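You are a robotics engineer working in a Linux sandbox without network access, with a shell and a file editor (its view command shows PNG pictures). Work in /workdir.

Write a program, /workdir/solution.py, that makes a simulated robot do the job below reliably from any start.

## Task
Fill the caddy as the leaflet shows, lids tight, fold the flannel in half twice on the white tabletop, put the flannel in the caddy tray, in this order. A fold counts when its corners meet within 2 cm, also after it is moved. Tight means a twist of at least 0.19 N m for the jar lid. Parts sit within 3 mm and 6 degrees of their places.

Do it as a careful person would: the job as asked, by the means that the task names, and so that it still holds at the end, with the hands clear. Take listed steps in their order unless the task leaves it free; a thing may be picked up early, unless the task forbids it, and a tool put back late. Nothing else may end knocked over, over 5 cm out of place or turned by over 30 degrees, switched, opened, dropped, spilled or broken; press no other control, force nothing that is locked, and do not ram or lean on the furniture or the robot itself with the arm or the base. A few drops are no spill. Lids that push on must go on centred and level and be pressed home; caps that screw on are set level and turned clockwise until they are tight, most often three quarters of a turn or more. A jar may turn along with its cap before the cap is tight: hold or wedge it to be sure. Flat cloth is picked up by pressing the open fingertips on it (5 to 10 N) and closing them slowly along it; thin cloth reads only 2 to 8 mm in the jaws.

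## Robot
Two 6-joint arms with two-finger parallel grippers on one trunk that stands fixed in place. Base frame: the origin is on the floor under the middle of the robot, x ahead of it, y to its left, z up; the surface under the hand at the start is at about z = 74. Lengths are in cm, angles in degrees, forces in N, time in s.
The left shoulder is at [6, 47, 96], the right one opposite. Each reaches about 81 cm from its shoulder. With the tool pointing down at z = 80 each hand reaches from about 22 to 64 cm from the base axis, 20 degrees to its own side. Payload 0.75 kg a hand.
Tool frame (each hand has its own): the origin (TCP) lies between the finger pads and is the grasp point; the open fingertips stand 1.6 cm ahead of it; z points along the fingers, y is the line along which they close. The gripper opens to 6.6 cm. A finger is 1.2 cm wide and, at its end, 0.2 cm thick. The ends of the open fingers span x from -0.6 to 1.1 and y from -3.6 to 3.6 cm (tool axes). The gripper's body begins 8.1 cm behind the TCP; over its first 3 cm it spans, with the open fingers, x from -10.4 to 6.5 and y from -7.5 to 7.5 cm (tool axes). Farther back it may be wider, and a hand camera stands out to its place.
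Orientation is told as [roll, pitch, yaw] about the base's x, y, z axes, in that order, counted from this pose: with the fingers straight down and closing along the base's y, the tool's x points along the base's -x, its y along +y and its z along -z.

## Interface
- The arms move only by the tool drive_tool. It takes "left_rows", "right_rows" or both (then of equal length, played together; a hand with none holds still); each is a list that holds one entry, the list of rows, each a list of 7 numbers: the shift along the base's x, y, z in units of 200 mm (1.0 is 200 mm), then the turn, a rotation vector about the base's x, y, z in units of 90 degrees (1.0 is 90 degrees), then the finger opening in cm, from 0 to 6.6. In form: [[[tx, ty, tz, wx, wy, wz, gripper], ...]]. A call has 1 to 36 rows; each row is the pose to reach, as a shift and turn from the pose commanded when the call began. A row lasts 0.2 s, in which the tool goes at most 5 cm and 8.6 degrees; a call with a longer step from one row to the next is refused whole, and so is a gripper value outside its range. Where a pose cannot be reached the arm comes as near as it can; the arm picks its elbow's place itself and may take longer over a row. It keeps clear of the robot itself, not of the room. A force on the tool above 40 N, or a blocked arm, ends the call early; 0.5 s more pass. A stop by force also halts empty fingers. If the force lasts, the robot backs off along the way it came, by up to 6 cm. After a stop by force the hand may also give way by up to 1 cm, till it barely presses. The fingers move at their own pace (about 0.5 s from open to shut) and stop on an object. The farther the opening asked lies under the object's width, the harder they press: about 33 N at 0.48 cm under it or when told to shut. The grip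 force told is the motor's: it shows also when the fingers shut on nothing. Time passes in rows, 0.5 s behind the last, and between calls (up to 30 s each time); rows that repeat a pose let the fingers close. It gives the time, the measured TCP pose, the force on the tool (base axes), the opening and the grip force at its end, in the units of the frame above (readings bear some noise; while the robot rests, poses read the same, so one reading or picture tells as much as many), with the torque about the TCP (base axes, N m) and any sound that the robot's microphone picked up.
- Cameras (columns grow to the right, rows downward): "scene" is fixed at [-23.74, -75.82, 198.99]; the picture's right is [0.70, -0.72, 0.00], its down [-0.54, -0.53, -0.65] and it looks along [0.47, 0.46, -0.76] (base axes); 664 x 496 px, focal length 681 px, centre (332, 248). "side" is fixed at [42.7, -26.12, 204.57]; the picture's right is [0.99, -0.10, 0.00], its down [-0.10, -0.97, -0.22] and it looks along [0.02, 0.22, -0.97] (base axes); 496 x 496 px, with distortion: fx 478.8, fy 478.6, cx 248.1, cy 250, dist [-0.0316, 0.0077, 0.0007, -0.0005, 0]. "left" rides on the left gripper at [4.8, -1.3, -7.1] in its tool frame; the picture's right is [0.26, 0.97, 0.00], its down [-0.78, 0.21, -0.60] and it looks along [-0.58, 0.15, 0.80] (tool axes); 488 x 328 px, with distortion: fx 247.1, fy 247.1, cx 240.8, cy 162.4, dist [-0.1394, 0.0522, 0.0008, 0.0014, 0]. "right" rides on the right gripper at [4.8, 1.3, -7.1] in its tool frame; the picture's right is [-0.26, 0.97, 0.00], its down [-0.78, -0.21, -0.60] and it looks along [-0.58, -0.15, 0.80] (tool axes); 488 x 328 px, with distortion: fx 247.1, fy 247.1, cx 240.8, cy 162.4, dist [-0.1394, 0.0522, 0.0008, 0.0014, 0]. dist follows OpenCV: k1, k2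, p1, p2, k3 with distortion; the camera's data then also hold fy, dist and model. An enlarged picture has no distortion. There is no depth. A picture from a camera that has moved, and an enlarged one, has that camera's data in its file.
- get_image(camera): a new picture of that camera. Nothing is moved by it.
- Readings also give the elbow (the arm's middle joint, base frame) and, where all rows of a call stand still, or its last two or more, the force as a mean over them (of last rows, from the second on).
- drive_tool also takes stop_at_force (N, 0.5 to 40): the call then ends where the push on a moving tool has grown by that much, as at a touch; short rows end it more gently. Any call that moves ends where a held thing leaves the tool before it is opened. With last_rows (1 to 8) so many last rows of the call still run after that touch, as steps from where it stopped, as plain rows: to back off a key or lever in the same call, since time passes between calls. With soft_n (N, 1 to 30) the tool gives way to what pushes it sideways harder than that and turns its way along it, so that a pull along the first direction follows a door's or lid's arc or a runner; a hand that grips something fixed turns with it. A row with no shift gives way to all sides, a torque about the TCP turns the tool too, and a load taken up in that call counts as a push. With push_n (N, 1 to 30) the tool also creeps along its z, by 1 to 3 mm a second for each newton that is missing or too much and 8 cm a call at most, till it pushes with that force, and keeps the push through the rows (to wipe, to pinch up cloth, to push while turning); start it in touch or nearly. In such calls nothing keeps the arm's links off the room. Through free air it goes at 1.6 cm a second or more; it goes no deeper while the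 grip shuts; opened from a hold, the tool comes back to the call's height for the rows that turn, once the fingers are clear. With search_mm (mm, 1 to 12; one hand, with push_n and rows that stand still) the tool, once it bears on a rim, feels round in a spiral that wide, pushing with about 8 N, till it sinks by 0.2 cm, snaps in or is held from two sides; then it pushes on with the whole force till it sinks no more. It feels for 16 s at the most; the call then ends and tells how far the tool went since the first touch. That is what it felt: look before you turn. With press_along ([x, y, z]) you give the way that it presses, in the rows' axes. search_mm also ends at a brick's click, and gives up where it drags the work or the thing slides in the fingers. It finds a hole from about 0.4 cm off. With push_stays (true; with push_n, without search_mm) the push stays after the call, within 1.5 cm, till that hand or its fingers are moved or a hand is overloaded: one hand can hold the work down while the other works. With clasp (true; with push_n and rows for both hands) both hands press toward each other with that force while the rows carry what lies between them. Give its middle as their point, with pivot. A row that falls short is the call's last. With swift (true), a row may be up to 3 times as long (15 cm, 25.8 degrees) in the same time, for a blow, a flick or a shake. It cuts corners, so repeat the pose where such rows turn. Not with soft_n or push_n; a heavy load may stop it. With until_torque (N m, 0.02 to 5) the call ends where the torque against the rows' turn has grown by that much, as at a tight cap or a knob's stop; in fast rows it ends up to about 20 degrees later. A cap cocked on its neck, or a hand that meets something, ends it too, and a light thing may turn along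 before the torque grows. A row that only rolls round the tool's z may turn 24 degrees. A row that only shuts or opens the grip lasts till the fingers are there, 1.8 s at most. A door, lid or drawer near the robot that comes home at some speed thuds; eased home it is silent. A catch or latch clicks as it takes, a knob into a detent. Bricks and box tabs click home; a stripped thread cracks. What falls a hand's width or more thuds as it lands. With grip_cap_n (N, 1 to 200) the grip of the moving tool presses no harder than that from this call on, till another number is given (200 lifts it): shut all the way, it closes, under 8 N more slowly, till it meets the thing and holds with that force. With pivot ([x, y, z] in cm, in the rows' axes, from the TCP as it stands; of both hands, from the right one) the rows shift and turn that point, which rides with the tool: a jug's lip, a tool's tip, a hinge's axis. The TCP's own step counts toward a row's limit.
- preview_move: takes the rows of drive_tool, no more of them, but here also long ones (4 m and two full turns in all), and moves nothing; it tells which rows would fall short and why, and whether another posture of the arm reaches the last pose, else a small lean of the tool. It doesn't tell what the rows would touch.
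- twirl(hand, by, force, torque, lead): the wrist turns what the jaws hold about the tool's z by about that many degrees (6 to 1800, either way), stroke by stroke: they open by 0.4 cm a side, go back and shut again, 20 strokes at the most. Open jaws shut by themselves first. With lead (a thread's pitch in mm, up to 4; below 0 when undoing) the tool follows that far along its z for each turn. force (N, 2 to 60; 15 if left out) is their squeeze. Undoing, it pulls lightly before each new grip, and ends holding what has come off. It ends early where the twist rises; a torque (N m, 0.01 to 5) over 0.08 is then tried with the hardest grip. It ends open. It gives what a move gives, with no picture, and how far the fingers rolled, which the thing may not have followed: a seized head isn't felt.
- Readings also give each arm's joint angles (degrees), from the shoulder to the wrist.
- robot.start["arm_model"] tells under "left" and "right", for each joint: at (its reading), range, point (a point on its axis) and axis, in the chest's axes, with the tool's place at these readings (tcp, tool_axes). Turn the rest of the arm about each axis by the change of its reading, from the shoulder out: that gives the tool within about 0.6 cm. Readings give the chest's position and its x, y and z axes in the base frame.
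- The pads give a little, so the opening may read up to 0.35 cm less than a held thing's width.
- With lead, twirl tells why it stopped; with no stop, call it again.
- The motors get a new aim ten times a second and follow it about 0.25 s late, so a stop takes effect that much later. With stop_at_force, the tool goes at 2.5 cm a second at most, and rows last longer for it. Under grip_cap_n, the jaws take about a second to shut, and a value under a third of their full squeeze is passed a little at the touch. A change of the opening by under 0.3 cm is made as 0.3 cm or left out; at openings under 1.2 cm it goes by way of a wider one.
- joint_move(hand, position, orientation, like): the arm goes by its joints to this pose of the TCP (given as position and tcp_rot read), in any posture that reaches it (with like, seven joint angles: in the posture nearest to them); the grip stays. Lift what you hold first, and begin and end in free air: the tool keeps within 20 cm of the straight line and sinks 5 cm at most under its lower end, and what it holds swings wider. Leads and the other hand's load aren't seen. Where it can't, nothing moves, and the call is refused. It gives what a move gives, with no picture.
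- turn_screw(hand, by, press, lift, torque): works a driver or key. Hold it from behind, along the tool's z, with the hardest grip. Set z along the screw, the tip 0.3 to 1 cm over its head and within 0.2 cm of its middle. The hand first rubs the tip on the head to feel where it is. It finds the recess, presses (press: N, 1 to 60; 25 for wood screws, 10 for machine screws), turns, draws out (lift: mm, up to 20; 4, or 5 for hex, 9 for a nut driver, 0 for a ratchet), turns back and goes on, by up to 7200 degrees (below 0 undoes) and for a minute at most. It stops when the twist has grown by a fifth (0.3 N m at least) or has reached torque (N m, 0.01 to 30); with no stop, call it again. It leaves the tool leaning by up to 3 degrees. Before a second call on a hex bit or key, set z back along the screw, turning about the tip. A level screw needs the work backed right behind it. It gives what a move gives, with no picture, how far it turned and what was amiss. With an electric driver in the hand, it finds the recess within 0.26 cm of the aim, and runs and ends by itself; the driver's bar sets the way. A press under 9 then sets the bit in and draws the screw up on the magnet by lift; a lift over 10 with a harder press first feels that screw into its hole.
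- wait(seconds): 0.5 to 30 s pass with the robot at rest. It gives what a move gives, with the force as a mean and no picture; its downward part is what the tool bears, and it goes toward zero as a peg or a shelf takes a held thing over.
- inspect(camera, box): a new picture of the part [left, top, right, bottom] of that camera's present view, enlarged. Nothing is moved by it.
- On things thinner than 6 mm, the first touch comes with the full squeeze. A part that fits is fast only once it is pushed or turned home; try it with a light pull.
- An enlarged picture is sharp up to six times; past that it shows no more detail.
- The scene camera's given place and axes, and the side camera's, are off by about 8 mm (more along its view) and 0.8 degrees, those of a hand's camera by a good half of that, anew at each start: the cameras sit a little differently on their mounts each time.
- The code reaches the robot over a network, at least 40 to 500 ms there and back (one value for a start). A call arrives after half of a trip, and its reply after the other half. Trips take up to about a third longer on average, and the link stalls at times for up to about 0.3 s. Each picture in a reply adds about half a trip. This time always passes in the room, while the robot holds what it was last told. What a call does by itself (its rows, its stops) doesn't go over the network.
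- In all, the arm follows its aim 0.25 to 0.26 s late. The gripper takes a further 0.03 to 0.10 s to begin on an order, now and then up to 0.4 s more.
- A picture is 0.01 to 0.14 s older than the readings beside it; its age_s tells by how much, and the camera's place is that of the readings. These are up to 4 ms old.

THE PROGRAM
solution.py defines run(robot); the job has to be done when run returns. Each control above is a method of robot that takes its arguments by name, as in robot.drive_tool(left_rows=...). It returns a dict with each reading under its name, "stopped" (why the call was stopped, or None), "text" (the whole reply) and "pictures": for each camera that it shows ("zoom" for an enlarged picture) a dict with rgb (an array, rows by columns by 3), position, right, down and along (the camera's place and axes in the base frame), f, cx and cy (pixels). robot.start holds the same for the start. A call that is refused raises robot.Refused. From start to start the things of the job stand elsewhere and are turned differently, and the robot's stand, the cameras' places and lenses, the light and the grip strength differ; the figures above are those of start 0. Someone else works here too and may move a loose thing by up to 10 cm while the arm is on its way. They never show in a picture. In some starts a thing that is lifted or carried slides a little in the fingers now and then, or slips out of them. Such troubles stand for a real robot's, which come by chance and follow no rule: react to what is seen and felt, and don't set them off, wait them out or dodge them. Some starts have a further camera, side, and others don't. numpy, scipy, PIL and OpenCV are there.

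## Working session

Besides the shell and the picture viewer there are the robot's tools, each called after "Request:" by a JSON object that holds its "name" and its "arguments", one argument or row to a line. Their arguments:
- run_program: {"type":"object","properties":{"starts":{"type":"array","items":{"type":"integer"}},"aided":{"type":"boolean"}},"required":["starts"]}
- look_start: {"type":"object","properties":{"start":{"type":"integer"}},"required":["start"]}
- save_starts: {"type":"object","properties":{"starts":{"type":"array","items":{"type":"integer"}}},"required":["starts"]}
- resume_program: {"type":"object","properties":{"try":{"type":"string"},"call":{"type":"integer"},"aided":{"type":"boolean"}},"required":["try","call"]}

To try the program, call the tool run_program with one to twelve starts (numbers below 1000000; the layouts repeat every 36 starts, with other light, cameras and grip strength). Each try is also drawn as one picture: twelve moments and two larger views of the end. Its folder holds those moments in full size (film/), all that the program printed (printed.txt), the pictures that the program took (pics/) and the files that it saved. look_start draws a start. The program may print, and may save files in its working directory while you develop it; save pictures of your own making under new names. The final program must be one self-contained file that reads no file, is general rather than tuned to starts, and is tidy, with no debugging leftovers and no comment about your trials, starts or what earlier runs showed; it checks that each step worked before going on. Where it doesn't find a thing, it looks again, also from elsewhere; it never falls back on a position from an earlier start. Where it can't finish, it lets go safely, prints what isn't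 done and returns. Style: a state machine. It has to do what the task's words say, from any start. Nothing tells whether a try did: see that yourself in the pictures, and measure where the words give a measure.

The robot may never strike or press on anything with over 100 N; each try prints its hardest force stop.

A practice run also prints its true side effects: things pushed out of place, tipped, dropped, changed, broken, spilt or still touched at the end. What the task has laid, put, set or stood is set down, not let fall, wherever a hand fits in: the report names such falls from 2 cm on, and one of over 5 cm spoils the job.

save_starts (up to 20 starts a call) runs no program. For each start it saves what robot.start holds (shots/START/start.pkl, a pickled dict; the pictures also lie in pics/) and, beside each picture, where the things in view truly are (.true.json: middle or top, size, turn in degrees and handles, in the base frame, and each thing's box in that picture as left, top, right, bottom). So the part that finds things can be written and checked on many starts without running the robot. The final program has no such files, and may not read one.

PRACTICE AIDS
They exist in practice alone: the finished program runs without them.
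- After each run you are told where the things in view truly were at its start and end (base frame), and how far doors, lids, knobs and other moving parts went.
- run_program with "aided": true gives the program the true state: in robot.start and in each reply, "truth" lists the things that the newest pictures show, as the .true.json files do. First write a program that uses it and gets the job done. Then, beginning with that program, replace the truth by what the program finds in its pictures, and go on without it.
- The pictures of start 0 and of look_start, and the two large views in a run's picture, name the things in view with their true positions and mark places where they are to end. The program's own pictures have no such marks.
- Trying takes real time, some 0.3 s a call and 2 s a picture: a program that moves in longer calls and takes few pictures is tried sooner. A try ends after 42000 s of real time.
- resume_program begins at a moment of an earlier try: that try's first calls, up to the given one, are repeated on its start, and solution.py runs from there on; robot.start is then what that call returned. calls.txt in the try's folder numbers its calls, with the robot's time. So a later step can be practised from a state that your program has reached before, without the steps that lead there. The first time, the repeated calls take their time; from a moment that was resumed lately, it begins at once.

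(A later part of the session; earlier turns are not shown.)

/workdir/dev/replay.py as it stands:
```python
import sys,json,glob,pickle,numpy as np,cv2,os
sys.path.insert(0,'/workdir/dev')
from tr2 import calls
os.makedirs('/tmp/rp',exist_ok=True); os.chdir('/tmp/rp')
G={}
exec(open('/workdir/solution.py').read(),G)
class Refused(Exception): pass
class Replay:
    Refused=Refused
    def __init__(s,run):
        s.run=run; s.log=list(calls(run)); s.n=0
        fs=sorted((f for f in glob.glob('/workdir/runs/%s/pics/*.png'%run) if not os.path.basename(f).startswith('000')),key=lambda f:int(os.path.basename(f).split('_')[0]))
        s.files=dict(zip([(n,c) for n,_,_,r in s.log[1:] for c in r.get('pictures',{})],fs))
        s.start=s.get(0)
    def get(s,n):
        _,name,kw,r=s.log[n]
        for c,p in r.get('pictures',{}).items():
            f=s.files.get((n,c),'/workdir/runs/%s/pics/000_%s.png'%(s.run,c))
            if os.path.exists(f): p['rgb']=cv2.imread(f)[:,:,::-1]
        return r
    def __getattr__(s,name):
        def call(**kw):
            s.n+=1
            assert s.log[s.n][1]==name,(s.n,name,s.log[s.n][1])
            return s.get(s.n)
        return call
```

View /workdir/view/m.png

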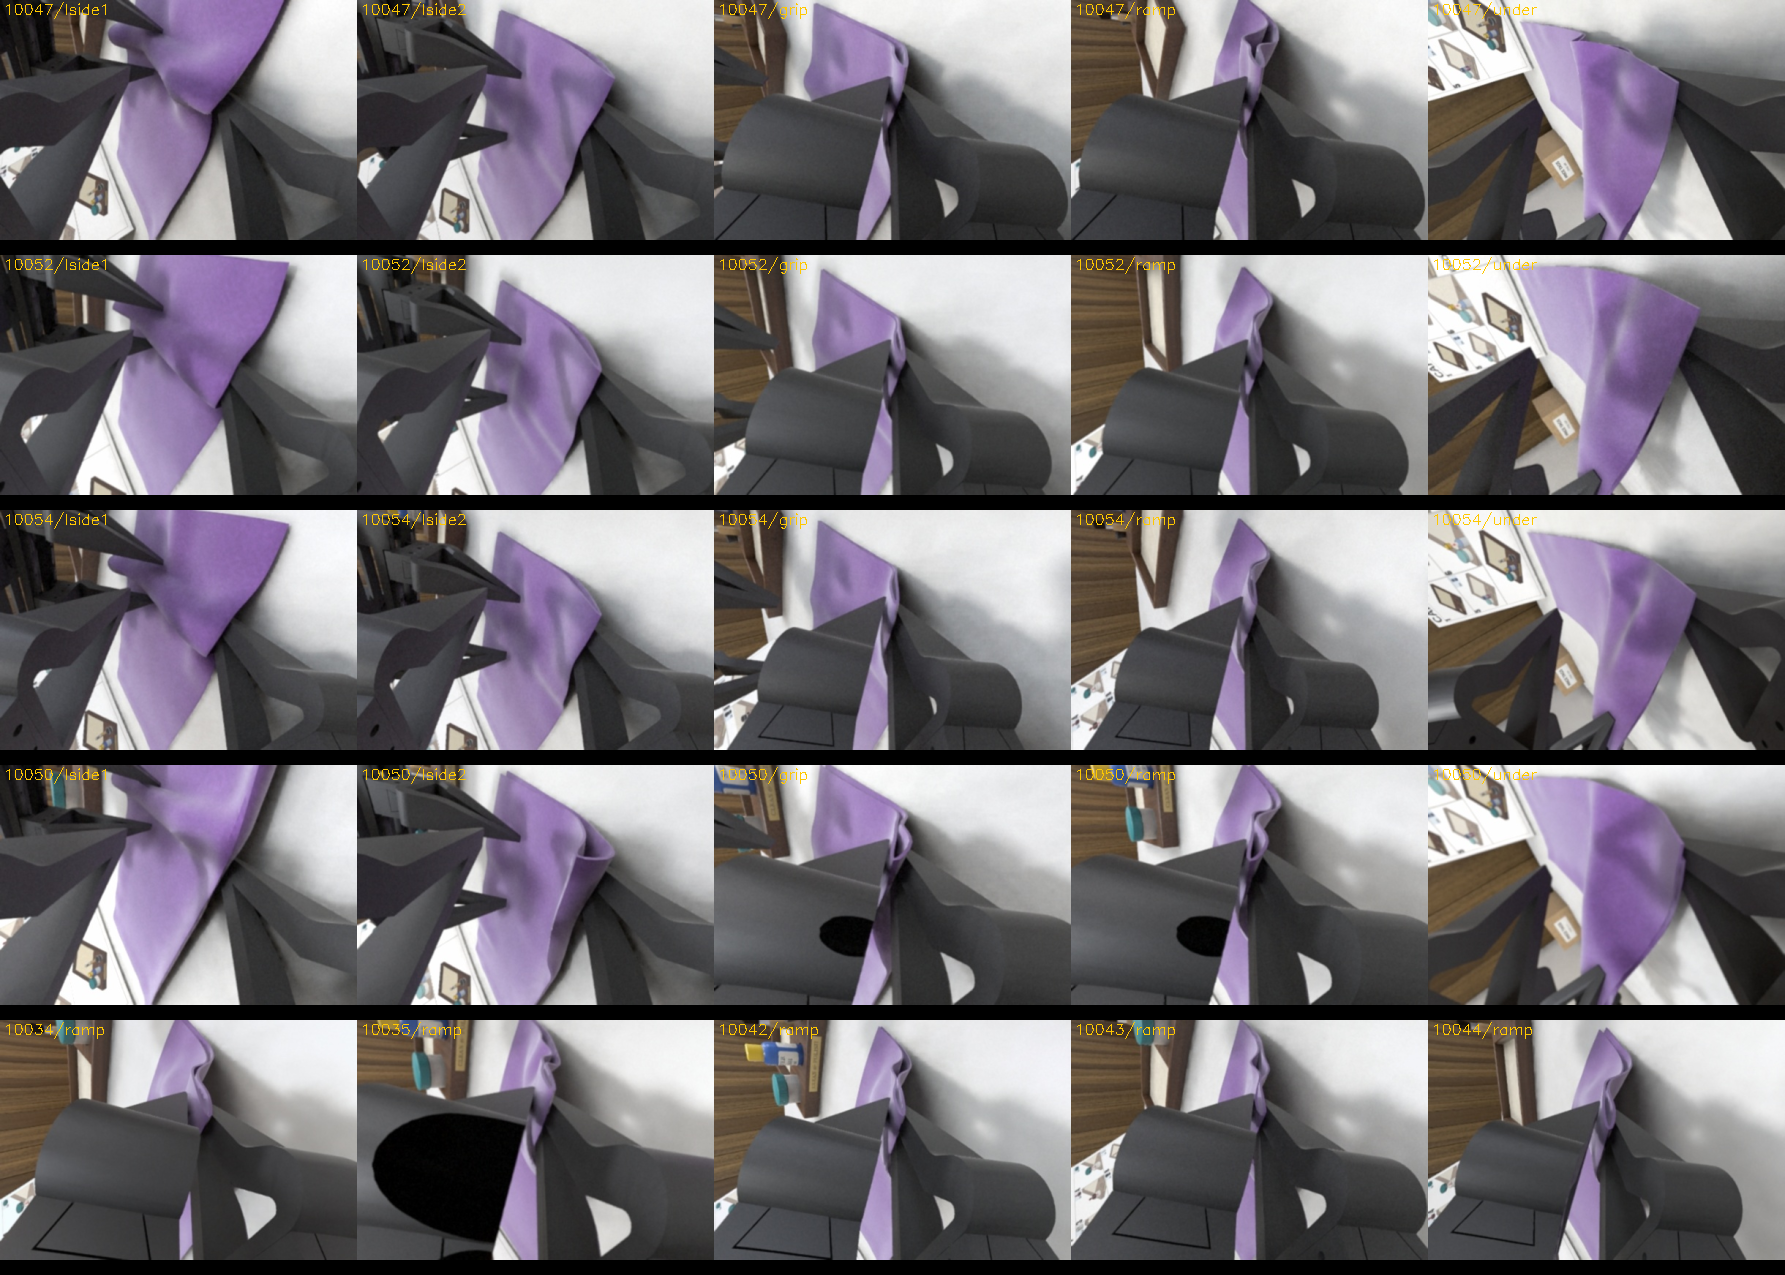

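```bash
cd /workdir && cat src/60_handling.py src/62_fitting.py; head -c 2500 runs/172_start10045/debug.txt | tail -n 22 | cut -c1-200
```

```text
# ---------------------------------------------------------------- handling the parts

PAD = np.array([0.0, 0.0, 0.9])
Plan = namedtuple("Plan", "score lean pick_yaw place_yaw")

# What a part is set into or onto, and the height of that rim above the part's seat.
HOSTS = {SIEVE: (JAR, 5.2), LID: (JAR, 1.1), CAP: (BOTTLE, 1.3)}


def grasp_pose(part, foot, yaw, lean):
    """The hand's pose for holding an upright part; lean tips the hand about its closing axis."""
    rotation = hand_rotation(yaw, lean)
    return frame(rotation, foot + (part.hold + 0.7 + 0.5 * math.sin(abs(lean))) * UP - rotation @ PAD)


def opening_for(part, room):
    return min(Arm.OPEN, part.width + 2 * room)


class Handler:
    """Picks parts up and sets them down on the table."""

    def __init__(self, rig, eyes, bench, scout):
        self.rig, self.eyes, self.bench, self.scout = rig, eyes, bench, scout
        self.held = None
        self.way_back = None
        self.on_top = None
        self.failed_picks = []
        self.aims = {part: np.array([0.04, -0.02]) for part in PARTS}

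    def best_yaw(self, arm, part, foot, lean, obstacles):
        """The score and yaw of the hand's freest approach to a part that stands there."""
        options = [(-9.0, 0.0)]
        for turned in np.radians(np.arange(-150, 151, 15)):
            yaw = arm.bearing(foot) + turned
            pose = grasp_pose(part, foot, yaw, lean)
            if arm.reaches(pose, 28) and arm.reaches(shifted(pose, 11 * UP), 15):
                gap = min(hand_gap(carry(inverse(pose), obstacles), opening_for(part, 0.8)),
                          self.bench.room_gap(pose), 1.8)
                failures = sum(tried[:2] == (arm, part) and length(tried[2] - foot) < 2 and abs(tried[3] - yaw) < 0.6
                               for tried in self.failed_picks)
                options.append((gap - 0.15 * abs(turned) - 1.5 * abs(lean) - 0.6 * failures, yaw))
        return max(options)

    def around_seat(self, part):
        return self.bench.obstacles([part, SIEVE, *HOSTS.get(part, ())[:1]], False)

    def plan(self, arm, part, source, target=None):
        """The best way for a hand to take the part from source to a spot on the table or to its seat."""
        around = self.bench.obstacles([part])
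        there = around if target is not None else self.around_seat(part)
        plans = []
        for lean in np.radians([0] if part in (SIEVE, LID) and target is None else [0, 12, -12, 24, -24]):
            scores, yaws = zip(self.best_yaw(arm, part, source, lean, around),
                               self.best_yaw(arm, part, self.bench.seat(part) if target is None else target, lean, there))
            plans.append(Plan(min(scores), lean, *yaws))
            if min(scores) > 1.2:
                break
        return max(plans)

    def staging(self, part):
        """A spot where the left hand can leave the part for the right one, and the left hand's plan."""
        options = []
        for spot in self.bench.free_spots(part)[:60:3]:
            plan = self.plan(self.rig.left, part, self.bench.loose[part], spot)
            options.append((min(plan.score, self.plan(self.rig.right, part, spot).score), -len(options), spot, plan))
            if options[-1][0] > 0.9:
                break
        if not options or max(options)[0] < -0.3:
            raise Trouble(f"no way to hand the {part.name} over")
        return max(options)[2:]

    def grip(self, arm, part, plan):
        """Close the fingers on the part, after a close look has shown where exactly it stands."""
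        rig, foot = self.rig, self.bench.loose[part]
        above = (part.top - part.hold + 2.0) * UP
        self.failed_picks.append((arm, part, foot, plan.pick_yaw))
        self.scout.park(rig.other(arm))
        self.scout.travel(arm, shifted(grasp_pose(part, foot, plan.pick_yaw, plan.lean), above), grip=Arm.OPEN)
        view = self.eyes.look(arm.side, foot + part.top / 2 * UP, part.radius + part.top / 4 + 1.5)
        fit = fit_standing(view, part, foot, 1.2, 0.4)
        dbg('pick', arm.side, part.name, np.array(plan), 'fit', fit.pose[:3, 3] - foot, fit.support, fit.count)  #dbg
        show('pick', view, part, fit.pose)  #dbg
        if not convinces(fit, part, True):
            raise Trouble(f"the {part.name} is not where it was")
        foot = view.on_level(view.project(fit.pose[:3, 3]), max(fit.pose[2, 3], TABLE_Z - 0.25))
        self.bench.put(part, foot)
        goal = grasp_pose(part, foot, plan.pick_yaw, plan.lean)
        rig.move(arm, shifted(goal, above - 0.8 * UP), pace=1.0, grip=opening_for(part, 0.8))
        rig.move(arm, shifted(goal, 0.5 * UP), pace=1.3)
        miss = rig.settle(arm, goal, PAD[2], 0.1, 3)
        rig.set_grip(arm, part.width - 0.3, 4)
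        rig.set_grip(arm, 0.0)
        dbg('gripped', arm.width, miss, arm.place - goal[:3, 3])  #dbg
        if abs(arm.width - part.width + 0.15) > 0.45:
            raise Trouble(f"the {part.name} is not in the jaws")
        self.held = inverse(arm.pose) @ frame(None, foot)
        self.held[1, 3] = 0.0
        self.way_back = (arm, part, foot, plan._replace(place_yaw=plan.pick_yaw))
        del self.bench.loose[part]

    def lift(self, arm, part):
        self.rig.move(arm, shifted(arm.pose, 2.5 * UP), pace=1.2)
        self.check_hold(arm, part, self.eyes.look(arm.side))
        self.failed_picks.pop()

    def check_hold(self, arm, part, view):
        """Measure how the part sits in the fingers; it may have slid since the last look."""
        if arm.width < 0.3:
            raise Trouble(f"the {part.name} slipped out of the fingers")
        pad = arm.pose @ frame(None, PAD)

        def refit(pose, reaches):
            return fit_model([view], part.edges, lambda v: pad @ nudge([*v, 0.0]) @ inverse(pad) @ pose,
                             [0.2, 0.08, 0.3, 0.7, 2.0], reaches)

        before = arm.pose @ self.held
        fit = refit(before, (14, 9, 6, 4, 3, 2))
        dbg('hold', part.name, arm.width, fit.values, fit.spread, fit.support, fit.count)  #dbg
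        if fit.support < 0.75:
            slid = max((fit_model([view], part.edges, lambda v, s=slide: before @ frame(None, v - s * UP),
                                  [0.04, 0.04, 0.2], (6, 4, 2)) for slide in np.arange(0, 2.5, 0.4)), key=merit)
            if before[2, 3] - slid.pose[2, 3] > 0.35:
                dbg('SLID', part.name, before[2, 3] - slid.pose[2, 3], merit(fit), merit(slid), merit(refit(slid.pose, (9, 6, 4, 3, 2))))  #dbg
                slid = refit(slid.pose, (9, 6, 4, 3, 2))
                fit = slid if merit(slid) > 1.3 * merit(fit) else fit
        show('hold', view, part, fit.pose)  #dbg
        if fit.support > 0.4 and fit.count > 12:
            self.held = inverse(arm.pose) @ fit.pose
        elif abs(arm.width - part.width + 0.15) > 0.45:
            raise Trouble(f"the {part.name} has shifted in the fingers")

    def back_off(self, arm, part):
        """Lift the part off what it has met, and measure how far, in degrees, that has swung it between the fingers."""
        self.rig.move(arm, shifted(arm.pose, 1.5 * UP), shifted(arm.pose, 6.0 * UP), pace=1.2)
        view, before = self.eyes.look(arm.side), arm.pose @ self.held
        pivot = frame(arm.pose[:3, :3], carry(before, part.pivot * UP))

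        def refit(angle):
            return fit_model([view], part.edges,
                             lambda v: pivot @ nudge([*v[:4], angle + v[4], 0.0]) @ inverse(pivot) @ before,
                             [0.06, 0.04, 0.1, 0.5, 2.0], (4, 3, 2))

        angle, fit = max(((angle, refit(angle)) for angle in range(-24, 25, 3)),
                         key=lambda item: merit(item[1]) - 0.03 * abs(item[0]))
        dbg('swing', part.name, angle + fit.values[4], fit.values[:4], fit.support, fit.count)  #dbg
        tell(self.rig.robot, self.eyes, NAME[part])  #dbg
        show('swing', view, part, fit.pose)  #dbg
        if fit.support < 0.35:
            raise Trouble(f"the {part.name} has shifted in the fingers")
        self.held = inverse(arm.pose) @ fit.pose
        return angle + fit.values[4]

    def look_past(self, arm, part):
        """A picture in which the held part is measured and then ruled out."""
        view = self.eyes.look(arm.side)
        self.check_hold(arm, part, view)
        view.hide(carry(arm.pose @ self.held, part.outline), 3)
        return view

    def hand_for(self, foot, plan):
        """The hand's pose that stands the held part upright on that point."""
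        rotation = hand_rotation(plan.place_yaw, plan.lean)
        tilt = swing(rotation @ self.held[:3, 2], UP)
        if length(tilt) > math.radians(1.5):
            rotation = turn(tilt) @ rotation
        return frame(rotation, foot - rotation @ self.held[:3, 3])

    def bring(self, arm, foot, plan):
        """Carry the held part, clear of all others, until its foot is at that point."""
        goal = self.hand_for(foot, plan)
        self.scout.travel(arm, goal, goal[2, 3] - foot[2] + TABLE_Z + 12.0, pace=3.0)

    def let_go(self, arm, part, room):
        """Ease the force off, open the fingers a little and draw them straight up, off the part."""
        opening = opening_for(part, room)
        self.rig.play({arm: np.linspace(arm.q + arm.lag, arm.at_ease, 4)[1:]})
        self.held = None
        for _ in range(3):
            if not self.rig.play({arm: [arm.at_ease] * 4}, {arm: np.linspace(min(arm.width + 0.3, opening), opening, 3)}):
                break
        self.rig.move(arm, shifted(arm.pose, (part.top - part.hold + 2.5) * UP), pace=1.3)

    def ground(self, arm, goal, force, pace):
        """Lower the held part to the goal, and on until it bears; returns how far the hand stays above the goal."""
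        for depth in np.arange(0.2, 3.2, 0.3):
            above = self.rig.press(arm, shifted(goal, -depth * UP), force, pace)
            if above > -0.04 or arm.force[2] > 6.5:
                break
        return above - depth

    def set_down(self, arm, part, spot, plan):
        self.bring(arm, spot + 2.0 * UP, plan)
        self.check_hold(arm, part, self.eyes.look(arm.side))
        goal = self.hand_for(spot, plan)
        self.rig.move(arm, shifted(goal, 0.6 * UP), pace=0.8)
        self.ground(arm, goal, 3.0, 0.3)
        dbg('set_down', arm.place[2] - goal[2, 3], arm.force)  #dbg
        self.bench.put(part, carry(arm.pose, self.held[:3, 3]))
        self.let_go(arm, part, 0.8)

    def put_back(self):
        """Stand a part that is still in the fingers where it was taken from."""
        if self.held is not None and self.way_back[0].width > max(self.way_back[0].grip, 0.3):
            self.set_down(*self.way_back)
        self.held = None
class Fitter(Handler):
    """Seats the parts in the caddy, with the right hand."""

    TIGHT = 0.22
    ROLL = 24.0
    NUDGES = 0.13 * np.array([(0, 0), (0, 0), (-1, 0), (1, 0), (0, 1), (0, -1), (-1, -1), (1, 1), (-1, 1), (1, -1)])

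    def approach(self, arm, part, plan):
        """Carry the part over its seat, wherever the caddy now stands; returns the plan that suits."""
        confirmed = False
        for _ in range(4):
            seat = self.bench.seat(part)
            self.bring(arm, at_height(seat, TABLE_Z + 13.0 + 2.0 * (part is CAP)), plan)
            view = self.look_past(arm, part)
            if self.scout.caddy_view(view, self.eyes.caddy) or self.scout.caddy_unmoved(view) or confirmed:
                return plan
            self.scout.find_caddy(lambda: self.look_past(arm, part), 45)
            confirmed = length(self.bench.seat(part) - seat) < 1.0
            score, yaw = self.best_yaw(arm, part, self.bench.seat(part), plan.lean, self.around_seat(part))
            if score < 0:
                raise Trouble(f"the {part.name}'s seat cannot be reached with this grip")
            plan = plan._replace(place_yaw=yaw)
        raise Trouble("the caddy is not where it was")

    def refit_caddy(self, view, part):
        """The caddy's pose as a close picture shows it around the part's seat."""
        self.bench.hide_parts(view)
        about = frame(None, self.bench.seat(part))
        fit = fit_model([view], caddy_edges, lambda v: about @ nudge(v) @ inverse(about) @ self.eyes.caddy,
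                        [0.2, 0.2, 0.12, 0.3, 0.3, 0.3], (8, 6, 4, 3, 2))
        dbg('low', fit.values, fit.spread, fit.support, fit.count)  #dbg
        show('caddy', view, None, fit.pose)  #dbg
        if fit.support < 0.5:
            raise Trouble("the caddy is not where it was")
        return fit.pose

    def dips(self, arm, part, at_rim):
        """Whether the part goes on down from that pose; it is tried lightly first, lest it swing in the fingers."""
        self.rig.move(arm, shifted(at_rim, 0.9 * UP), pace=1.2)
        free = max(arm.force[2], 2.0)
        miss = self.rig.settle(arm, shifted(at_rim, 0.4 * UP), self.held[2, 3])
        if part in (BRUSH, LOUPE):
            above = self.rig.press(arm, shifted(at_rim, -0.45 * UP), 0.0, 0.3)
            dbg('touch', part.name, miss, above, arm.place - at_rim[:3, 3], arm.force, free)  #dbg
            if above > 0.12 and arm.force[2] > free + 5.0:
                return False
        above = self.rig.press(arm, shifted(at_rim, -0.8 * UP), 0.0, 0.35)
        dbg('enter', part.name, miss, above, arm.place - at_rim[:3, 3], arm.force)  #dbg
        return above < (0.62 if part is LID else 0.3) and length(arm.place[:2] - at_rim[:2, 3]) < 0.4

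    def enter(self, arm, part, plan):
        """Lower the part past the rim of its seat; returns the hand's pose for the seated part."""
        rig, rim, swung = self.rig, HOSTS.get(part, (None, CADDY_TOP - HOLE_FLOOR))[1], 0.0
        for nudged in self.NUDGES:
            rig.move(arm, self.hand_for(self.bench.seat(part) + (rim + 2.2) * UP, plan), pace=2.0)
            seat = carry(self.refit_caddy(self.look_past(arm, part), part), SEATS[part])
            goal = self.hand_for(seat + rot_z(plan.place_yaw)[:, :2] @ (self.aims[part] + nudged), plan)
            if self.dips(arm, part, shifted(goal, rim * UP)):
                return goal
            # A part that lands on one side of the rim leans toward the other, and takes the hand with it.
            drawn, angle = (arm.place - goal[:3, 3]) @ toward(plan.place_yaw), self.back_off(arm, part)
            drawn += math.radians(angle) * part.pivot
            self.aims[part][0] += 0.13 * np.sign(drawn) * (abs(drawn) > 0.25)
            swung += angle
            if abs(swung) > 4.0:
                raise Trouble(f"the {part.name} has swung in the fingers")
        raise Trouble(f"the {part.name} does not go into its seat")

    def insert(self, arm, part, plan):
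        """Take the held part to its seat and leave it there, a lid or cap tight."""
        goal = self.enter(arm, part, self.approach(arm, part, plan))
        if part is LID:
            self.catch_thread(arm, goal)
        else:
            if part is SIEVE:
                # The fingers have room to open in the jar's mouth only while their tips are just inside it.
                clear = self.bench.seat(part)[2] + part.hold + 0.6 - carry(goal, TIP)[2]
                above = self.rig.press(arm, shifted(goal, max(clear, 0.3) * UP), 0.0, 0.7)
            else:
                above = self.ground(arm, goal, 12.0 if part is CAP else 4.0, 0.7)
            dbg('down', above, 0, arm.place - goal[:3, 3], arm.force)  #dbg
            if above > (0.6 if part is SIEVE else 0.9) or length(arm.place[:2] - goal[:2, 3]) > 0.6:
                self.back_off(arm, part)
                raise Trouble(f"the {part.name} is stuck on its way down")
        top = carry(goal, self.held[:3, 3]) + part.top * UP
        self.bench.seated.append(part)
        self.on_top = frame(goal[:3, :3], top - goal[:3, :3] @ TIP)
        self.let_go(arm, part, 0.22 if part is SIEVE else 0.6)

    def bear(self, arm, pose, push, wanted, roll=0.0):
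        """Bear down in line with the pose, rolling the wrist; returns the push that comes nearer the wanted force."""
        q = arm.joints_for(frame(pose[:3, :3], at_height(pose[:3, 3], arm.place[2])))
        command = np.append(arm.pressing(q + arm.slack(q)[0], push)[:5], arm.q[5])
        stop = self.rig.play({arm: [command + step * np.eye(6)[5] for step in np.radians(np.linspace(0, roll, 4)[1:])]})
        dbg('bear', push, roll, 'tau', -arm.moment @ arm.pose[:3, 2], arm.force, arm.place - pose[:3, 3], (stop or '')[:40], spin(self.rig.robot))  #dbg
        if stop:
            raise Trouble(stop)
        return float(np.clip(push + 0.5 * (wanted - arm.force[2]), wanted, 1.7 * wanted + 4.0))

    def catch_thread(self, arm, seated):
        push = 22.0
        for _ in range(min(6, int((165 - math.degrees(arm.q[5])) / self.ROLL))):
            push = self.bear(arm, seated, push, 15.0, self.ROLL)

    def tighten_lid(self):
        """Turn the lid clockwise under the fingertips, whose push holds the jar until the lid is tight."""
        rig, arm, twists = self.rig, self.rig.right, []
        begin = arm.pose_at(np.append(arm.joints_for(self.on_top)[:5], math.radians(-160)))
        for _ in range(5):
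            self.scout.travel(arm, shifted(begin, 1.5 * UP), begin[2, 3] + 1.5, grip=4.2)
            rig.settle(arm, shifted(begin, 1.0 * UP), TIP[2], 0.08, 3)
            rig.press(arm, begin, 10.0)
            push, tight = 38.0, False
            while arm.q[5] < math.radians(140) and not tight:
                push = self.bear(arm, begin, push, 29.0, self.ROLL)
                twists.append(-arm.moment @ arm.pose[:3, 2])
                tight = len(twists) * self.ROLL > 560 and np.mean(twists[-5:]) > self.TIGHT
            rig.move(arm, shifted(arm.pose, (3.0 if tight else 1.2) * UP), pace=1.0)
            if tight:
                return
        raise Trouble("the lid does not get tight")

    def press_cap(self):
        """Press the cap home with the shut fingertips."""
        rig, arm = self.rig, self.rig.right
        self.scout.travel(arm, shifted(self.on_top, 1.5 * UP), self.on_top[2, 3] + 1.5, grip=0.0, pace=1.5)
        rig.settle(arm, shifted(self.on_top, 0.8 * UP), TIP[2], 0.1, 3)
        rig.press(arm, shifted(self.on_top, -0.2 * UP), 12.0)
        push = 28.0
        for _ in range(8):
            push = self.bear(arm, self.on_top, push, 35.0)
            if arm.force[2] > 31.0:
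                return rig.move(arm, shifted(self.on_top, 3.0 * UP), pace=1.0)
        raise Trouble("the cap could not be pressed firmly")

    def is_seated(self, part):
        """Look, from just above it, whether the part sits where it belongs."""
        arm, seat = self.rig.right, self.bench.seat(part)
        if arm.grip < Arm.OPEN:
            self.rig.set_grip(arm, Arm.OPEN)
        view = self.eyes.look(arm.side)
        hidden = 3.4 if part is SIEVE else CADDY_TOP - SEATS[part][2]
        fit = fit_model([view], lambda *seen: part.edges(*seen, hidden), lambda v: frame(None, seat) @ nudge([*v, 0.0]),
                        [0.3, 0.3, 0.4, 2.0, 2.0], (10, 6, 4, 3, 2))
        show('done', view, part, fit.pose)  #dbg
        off = fit.pose[:3, 3] - carry(self.refit_caddy(view, part), SEATS[part])
        dbg('seated', part.name, off, fit.values[3:], fit.spread, fit.support, fit.count)  #dbg
        return (fit.support > 0.32 and length(off[:2]) < 0.4 and length(fit.values[3:]) < 5.0
                and off[2] < (0.25 if part in (LID, CAP) else 0.45))
misfit [0.7  1.94 0.47 2.53 1.72 0.64 1.8  1.47] [  42.73  -29.74 -100.2 ]
misfit [0.7  1.94 0.47 2.53 1.72 0.64 1.8  1.47] [  42.73  -29.74 -100.2 ]
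calib left [38.76 -7.32 91.01] 9.0 0.96 362
misfit [0.7  1.95 0.46 2.54 1.72 0.65 1.79 1.46 0.1 ] [  42.97  -30.27 -101.02]
calib left [ 21.1  -14.95 104.  ] 9.0 0.99 229
misfit [0.68 2.08 0.45 2.57 1.66 0.68 1.75 1.43 0.52 1.07] [  42.95  -30.23 -100.86]
calib left [ 21.73 -14.76  97.6 ] 5.0 0.98 226
misfit [0.68 2.21 0.44 2.6  1.61 0.71 1.72 1.42 0.59 1.   1.2 ] [  42.94  -30.23 -100.79]
calib left [ 28.16 -18.69  90.73] 5.0 0.98 386
misfit [0.69 2.43 0.44 2.64 1.55 0.78 1.68 1.42 0.78 1.13 0.93 1.33] [  42.93  -30.22 -100.68]
calib left [ 41.36  -4.65 103.14] 5.0 0.94 234
misfit [0.7  2.61 0.45 2.66 1.51 0.83 1.65 1.45 1.11 1.39 0.69 1.7  0.61] [  42.99  -30.37 -100.83]
calib left [ 39.73 -12.92  90.01] 5.0 0.9 317
misfit [0.71 2.69 0.46 2.67 1.5  0.86 1.64 1.46 1.75 1.82 0.75 2.32 0.61 2.24] [  43.    -30.38 -100.83]
calib left [38.64  0.98 96.56] 5.0 0.98 211
misfit [0.74 2.91 0.48 2.69 1.46 0.93 1.61 1.5  2.08 1.8  0.64 1.95 0.71 2.36 1.35] [  43.02  -30.44 -100.84]
calib left [ 38.56   9.46 102.01] 5.0 0.98 213
misfit [0.76 3.08 0.5  2.7  1.44 0.98 1.59 1.54 1.98 1.75 0.76 1.83 1.   2.55 1.11 1.29] [  43.03  -30.47 -100.83]
misfit [0.76 3.08 0.5  2.7  1.44 0.98 1.59 1.54 1.98 1.75 0.76 1.83 1.   2.55 1.11 1.29] [  43.03  -30.47 -100.83]
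misfit [0.76 3.08 0.5  2.7  1.44 0.98 1.59 1.54 1.98 1.75 0.76 1.83 1.   2.55 1.11 1.29] [  43.03  -30.47 -100.83]
survey right 27 -5 {'jar': 7.2, 'brush': 3.6}
survey right 42 -5 
```

```bash
cd /workdir && cat src/50_bench.py; cat dev/tq19.py | head -30; cat dev/pkv.py | head -20
```

```text
# ---------------------------------------------------------------- what stands where

# Where each part's foot belongs, in the caddy's frame.
SEATS = {part: np.array([*HOLES[hole][:2], HOLE_FLOOR + rise]) for part, hole, rise in (
    (JAR, "jar", 0.0), (SIEVE, "jar", 0.4), (LID, "jar", 4.5), (BOTTLE, "bottle", 0.0),
    (CAP, "bottle", 7.7), (LOUPE, "loupe", 0.0), (BRUSH, "brush", 0.0))}
CADDY_RIM = with_height(rectangle(CADDY_HALF, 30)[0], CADDY_TOP)

# The gripper's rail, bracket, camera and wrist as boxes (tool axes): lowest and highest x, half width, back and front z.
HAND_BOXES = ((-3.5, 3.5, 7.5, -12.0, -8.1), (-10.4, 0.0, 3.5, -14.0, -8.1), (2.5, 6.8, 3.7, -11.0, -6.0),
              (-4.0, 4.0, 4.0, -24.0, -8.1))
HAND_CORNERS = np.array([(x, side * y, z) for x, y, z in (
    (-10.4, 4, -8.1), (-10.4, 3, -14), (6.8, 4, -6), (-3, 7.5, -8.1), (3, 7.5, -8.1), (0, 4, 1.6)) for side in (-1, 1)])


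def box_points(boxes, count):
    return np.array([point for low, high, half, back, front in boxes for point in itertools.product(
        np.linspace(low, high, count), np.linspace(-half, half, count + 1), np.linspace(back, front, count))])


HAND_SKIN = box_points(HAND_BOXES, 4)

# What the robot keeps off its own platform and waist joints: rail, bracket, camera, open fingers and wrist.
GUARDED = box_points(((-1.1, 1.1, 6.7, -12.2, -7.6), (-10.4, 0.0, 3.5, -13.0, -9.3), (2.5, 4.8, 1.0, -11.0, -7.4),
                      (-1.1, 1.5, 4.8, -8.0, -1.8), (-3.0, 3.0, 3.0, -24.0, -9.0)), 6)
PLATFORM_EDGE, PLATFORM_TOP, WAIST_RADIUS = 19.4, 84.6, 10.0


def hand_gap(points, width):
    """How far the hand, open that wide, stays from points given in its own frame."""
    x, y, z = points[:, 0], np.abs(points[:, 1]), points[:, 2]
    low, high, thick = (np.interp(-z, -FINGER[:, 0], FINGER[:, k]) for k in (1, 2, 3))
    boxes = ((low, high, width / 2 + thick, -8.1, FINGER[0, 0]), *HAND_BOXES)
    return min(np.max([a - x, x - b, y - half, back - z, z - front], axis=0).min(initial=9.0)
               for a, b, half, back, front in boxes)


class Bench:
    """The parts' places, and a map of where the tabletop is bare or covered by the flannel."""

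    STEP = 0.4

    def __init__(self, eyes):
        self.eyes = eyes
        self.loose = {}
        self.seated = []
        self.grid = table_grid(self.STEP)
        self.bare = np.zeros(self.grid.shape[:2], bool)
        self.cloth = np.zeros(self.grid.shape[:2], bool)
        self.sharpness = np.zeros(self.grid.shape[:2])
        self.far = np.array([58.0, 63.0])

    def seat(self, part):
        return carry(self.eyes.caddy, SEATS[part])

    def standing(self, but=()):
        """Each known part with the place of its foot."""
        places = {**self.loose, **{part: self.seat(part) for part in self.seated}}
        return {part: place for part, place in places.items() if part not in but}

    def hide_parts(self, view, but=()):
        for part, place in self.standing(but).items():
            view.hide(part.outline + place)

    def caddy_rim(self):
        return carry(self.eyes.caddy, CADDY_RIM)

    def obstacles(self, but=(), caddy=True):
        return np.vstack([self.caddy_rim() if caddy else np.zeros((0, 3))]
                         + [part.skin + place for part, place in self.standing(but).items()])

    def room_gap(self, pose):
        """How far the hand stays inside the space above the things; far below zero if it meets the robot."""
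        x, y, z = carry(pose, HAND_CORNERS).T
        guarded = carry(pose, GUARDED)
        gap = min((guarded[:, ::2] - (PLATFORM_EDGE, PLATFORM_TOP)).max(1).min(),
                  *(length((guarded - arm.kin.shoulder)[:, :2]).min() - WAIST_RADIUS for arm in self.eyes.rig.arms))
        far = self.far[0] if self.eyes.caddy is None else max(self.far[0], self.caddy_rim()[:, 0].max() + 1.0)
        return -9.0 if gap < 0 else min((far + 0.3 * (z - TABLE_Z) - x).min() + 1.0, (self.far[1] - y).min() + 1.0,
                                        gap + 0.9)

    def chart(self, view):
        """Enter what a picture shows of the tabletop, where it shows it best."""
        uv = view.project(self.grid)
        sight = self.grid - view.eye
        sharpness = ((sample(view.clear, uv) > 0.99) * (unit(sight) @ view.pose[:3, 2] > 0.6)
                     * np.abs(sight[..., 2]) / length(sight) ** 2)
        better = sharpness > self.sharpness
        self.bare[better] = sample(view.material("table"), uv)[better] > 0.5
        self.cloth[better] = sample(view.material("purple"), uv)[better] > 0.5
        self.sharpness[better] = sharpness[better]

    def cloth_under(self, part):
        """The flannel's middle if the part's foot reaches onto the flannel as charted, else None."""
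        count, labels, stats, _ = cv2.connectedComponentsWithStats(self.cloth.astype(np.uint8))
        if count < 2:
            return None
        box = cv2.minAreaRect(self.grid[labels == 1 + stats[1:, cv2.CC_STAT_AREA].argmax(), :2].astype(np.float32))
        inside = cv2.pointPolygonTest(cv2.boxPoints(box), self.loose[part][:2].tolist(), True)
        dbg('UNDER', part.name, -inside - part.radius)  #dbg
        return at_height(box[0], TABLE_Z) if inside > -part.radius - self.STEP else None

    def detect(self, view, part):
        """The best fit of a loose, upright part anywhere in the picture, or None."""
        fits = []
        for place in [p for p in colour_blobs(view, part)
                      if self.may_stand_at(p) and angle_between(view.eye - p, UP) < 52][:8]:
            fit = fit_standing(view, part, at_height(place, TABLE_Z), 1.0 + part.top / 5)
            if convinces(fit, part) and self.may_stand_at(fit.pose[:3, 3]):
                fits.append(fit)
        return max(fits, key=merit, default=None)

    def may_stand_at(self, place):
        in_caddy = np.all(np.abs(carry(inverse(self.eyes.caddy), place)[:2]) < CADDY_HALF)
        return 18.0 < place[0] < 72.0 and -45.0 < place[1] < 68.0 and not in_caddy

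    def put(self, part, place):
        self.loose[part] = at_height(place, TABLE_Z)
        self.far = np.maximum(self.far, place[:2] + [part.radius + 2.0, 3.6])

    def free_spots(self, part):
        """Places where the part could stand within both hands' reach, the handiest first."""
        size = 2 * math.ceil((part.radius + 0.6) / self.STEP) + 1
        disc = cv2.getStructuringElement(cv2.MORPH_ELLIPSE, (size, size))
        bare = cv2.morphologyEx(self.bare.astype(np.uint8), cv2.MORPH_CLOSE, np.ones((3, 3), np.uint8))
        on_bare, on_top = (cv2.erode(mask, disc)[::3, ::3] > 0 for mask in (bare, bare | self.cloth))
        spots = self.grid[::3, ::3]
        reach = np.max([length((spots - arm.kin.shoulder)[..., :2]) for arm in self.eyes.rig.arms], axis=0)
        cost = np.maximum(reach, 54.0) + 0.05 * reach + 12.0 * ~on_bare + np.maximum(26.0 - spots[..., 0], 0)
        for other, place in self.standing([part]).items():
            cost += 3.0 * np.maximum(5.0 + other.radius + part.radius / 2 - length((spots - place)[..., :2]), 0)
        off_caddy = (np.abs(carry(inverse(self.eyes.caddy), spots)[..., :2]) - CADDY_HALF).max(-1)
        usable = on_top & (reach < 64.0) & (off_caddy > part.radius + 2.5)
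        return spots[usable][np.argsort(cost[usable])]
import sys; sys.path.insert(0,'/workdir/dev')
from replay import *
globals().update(G); G['dbg']=lambda *a: print(*[np.round(x,2) if not isinstance(x,(str,list)) else (np.array(x).tolist() if isinstance(x,list) else x) for x in a])
def job_for(run):
    r=Replay(run); J=Job(r); cached_calibration(r,J.rig,J.eyes,J.scout); return r,J
def at(r,J,n):
    k=n
    while 'right_position' not in r.log[k][3]: k-=1
    for a in J.rig.arms: a.read(r.log[k][3])
    r.n=n-1
if __name__=='__main__':
    r,J=job_for('156_start10015'); F=J.fitter; R=J.rig.right
    at(r,J,420); F.held=inverse(R.pose)@frame(None,carry(R.pose,PAD)-4.1*UP); F.held[1,3]=0
    for n in (420,423,425): at(r,J,n); F.check_hold(R,BRUSH,J.eyes.look('right'))
    h=F.held
    for n in (425,436,448):
        at(r,J,n)
        try: F.check_swing(R,BRUSH)
        except Trouble as e: print(e)
    ims=[]
    for n,ang in ((425,0),(436,-3),(436,-6)):
        at(r,J,n); v=J.eyes.look('right'); b=R.pose@h; pv=frame(R.pose[:3,:3],carry(b,5.4*UP)); P=pv@frame(rot_y(math.radians(ang)))@inverse(pv)@b
        for im in (np.clip(v.image*255,0,255).astype(np.uint8)[:,:,::-1],cv2.cvtColor((255*v.material('beech')*(.5+.5*v.clear)).astype(np.uint8),cv2.COLOR_GRAY2BGR)):
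            im=cv2.resize(im[80:200,210:266],None,fx=4,fy=4,interpolation=cv2.INTER_CUBIC)
            for u in v.project(carry(P,BRUSH.edges(v,P).points)): cv2.circle(im,tuple(((u-[210,80]+.5)*4).astype(int)),1,(0,0,255),-1)
            ims.append(im)
    cv2.imwrite('/workdir/view/m.png',np.hstack(ims))
    r,J=job_for('156_start10017'); L=J.rig.left
    for f in sorted(glob.glob('/workdir/runs/155_start10017/pics/*_left.json')):
        if not 80<int(os.path.basename(f)[:3])<106: continue
import sys,glob,pickle,numpy as np,cv2,os
os.makedirs('/tmp/rp',exist_ok=True); os.chdir('/tmp/rp')
G={}; exec(open('/workdir/solution.py').read(),G); globals().update(G)
np.set_printoptions(precision=2,suppress=True,linewidth=220)
def load(f):
    d,pose=pickle.load(open(f,'rb')); v=View.__new__(View); v.__dict__.update(d); v.image=v.image.astype(np.float32); v.clear=v.clear.astype(np.float32)
    logs=np.log(cv2.GaussianBlur(v.image,(0,0),0.7)+0.03); v.features=(logs[...,0]-logs[...,1],logs[...,2]-logs[...,1],v.image[...,1],logs[...,0]+logs[...,2]-2*logs[...,1]); v.maps={}
    return v,pose
```

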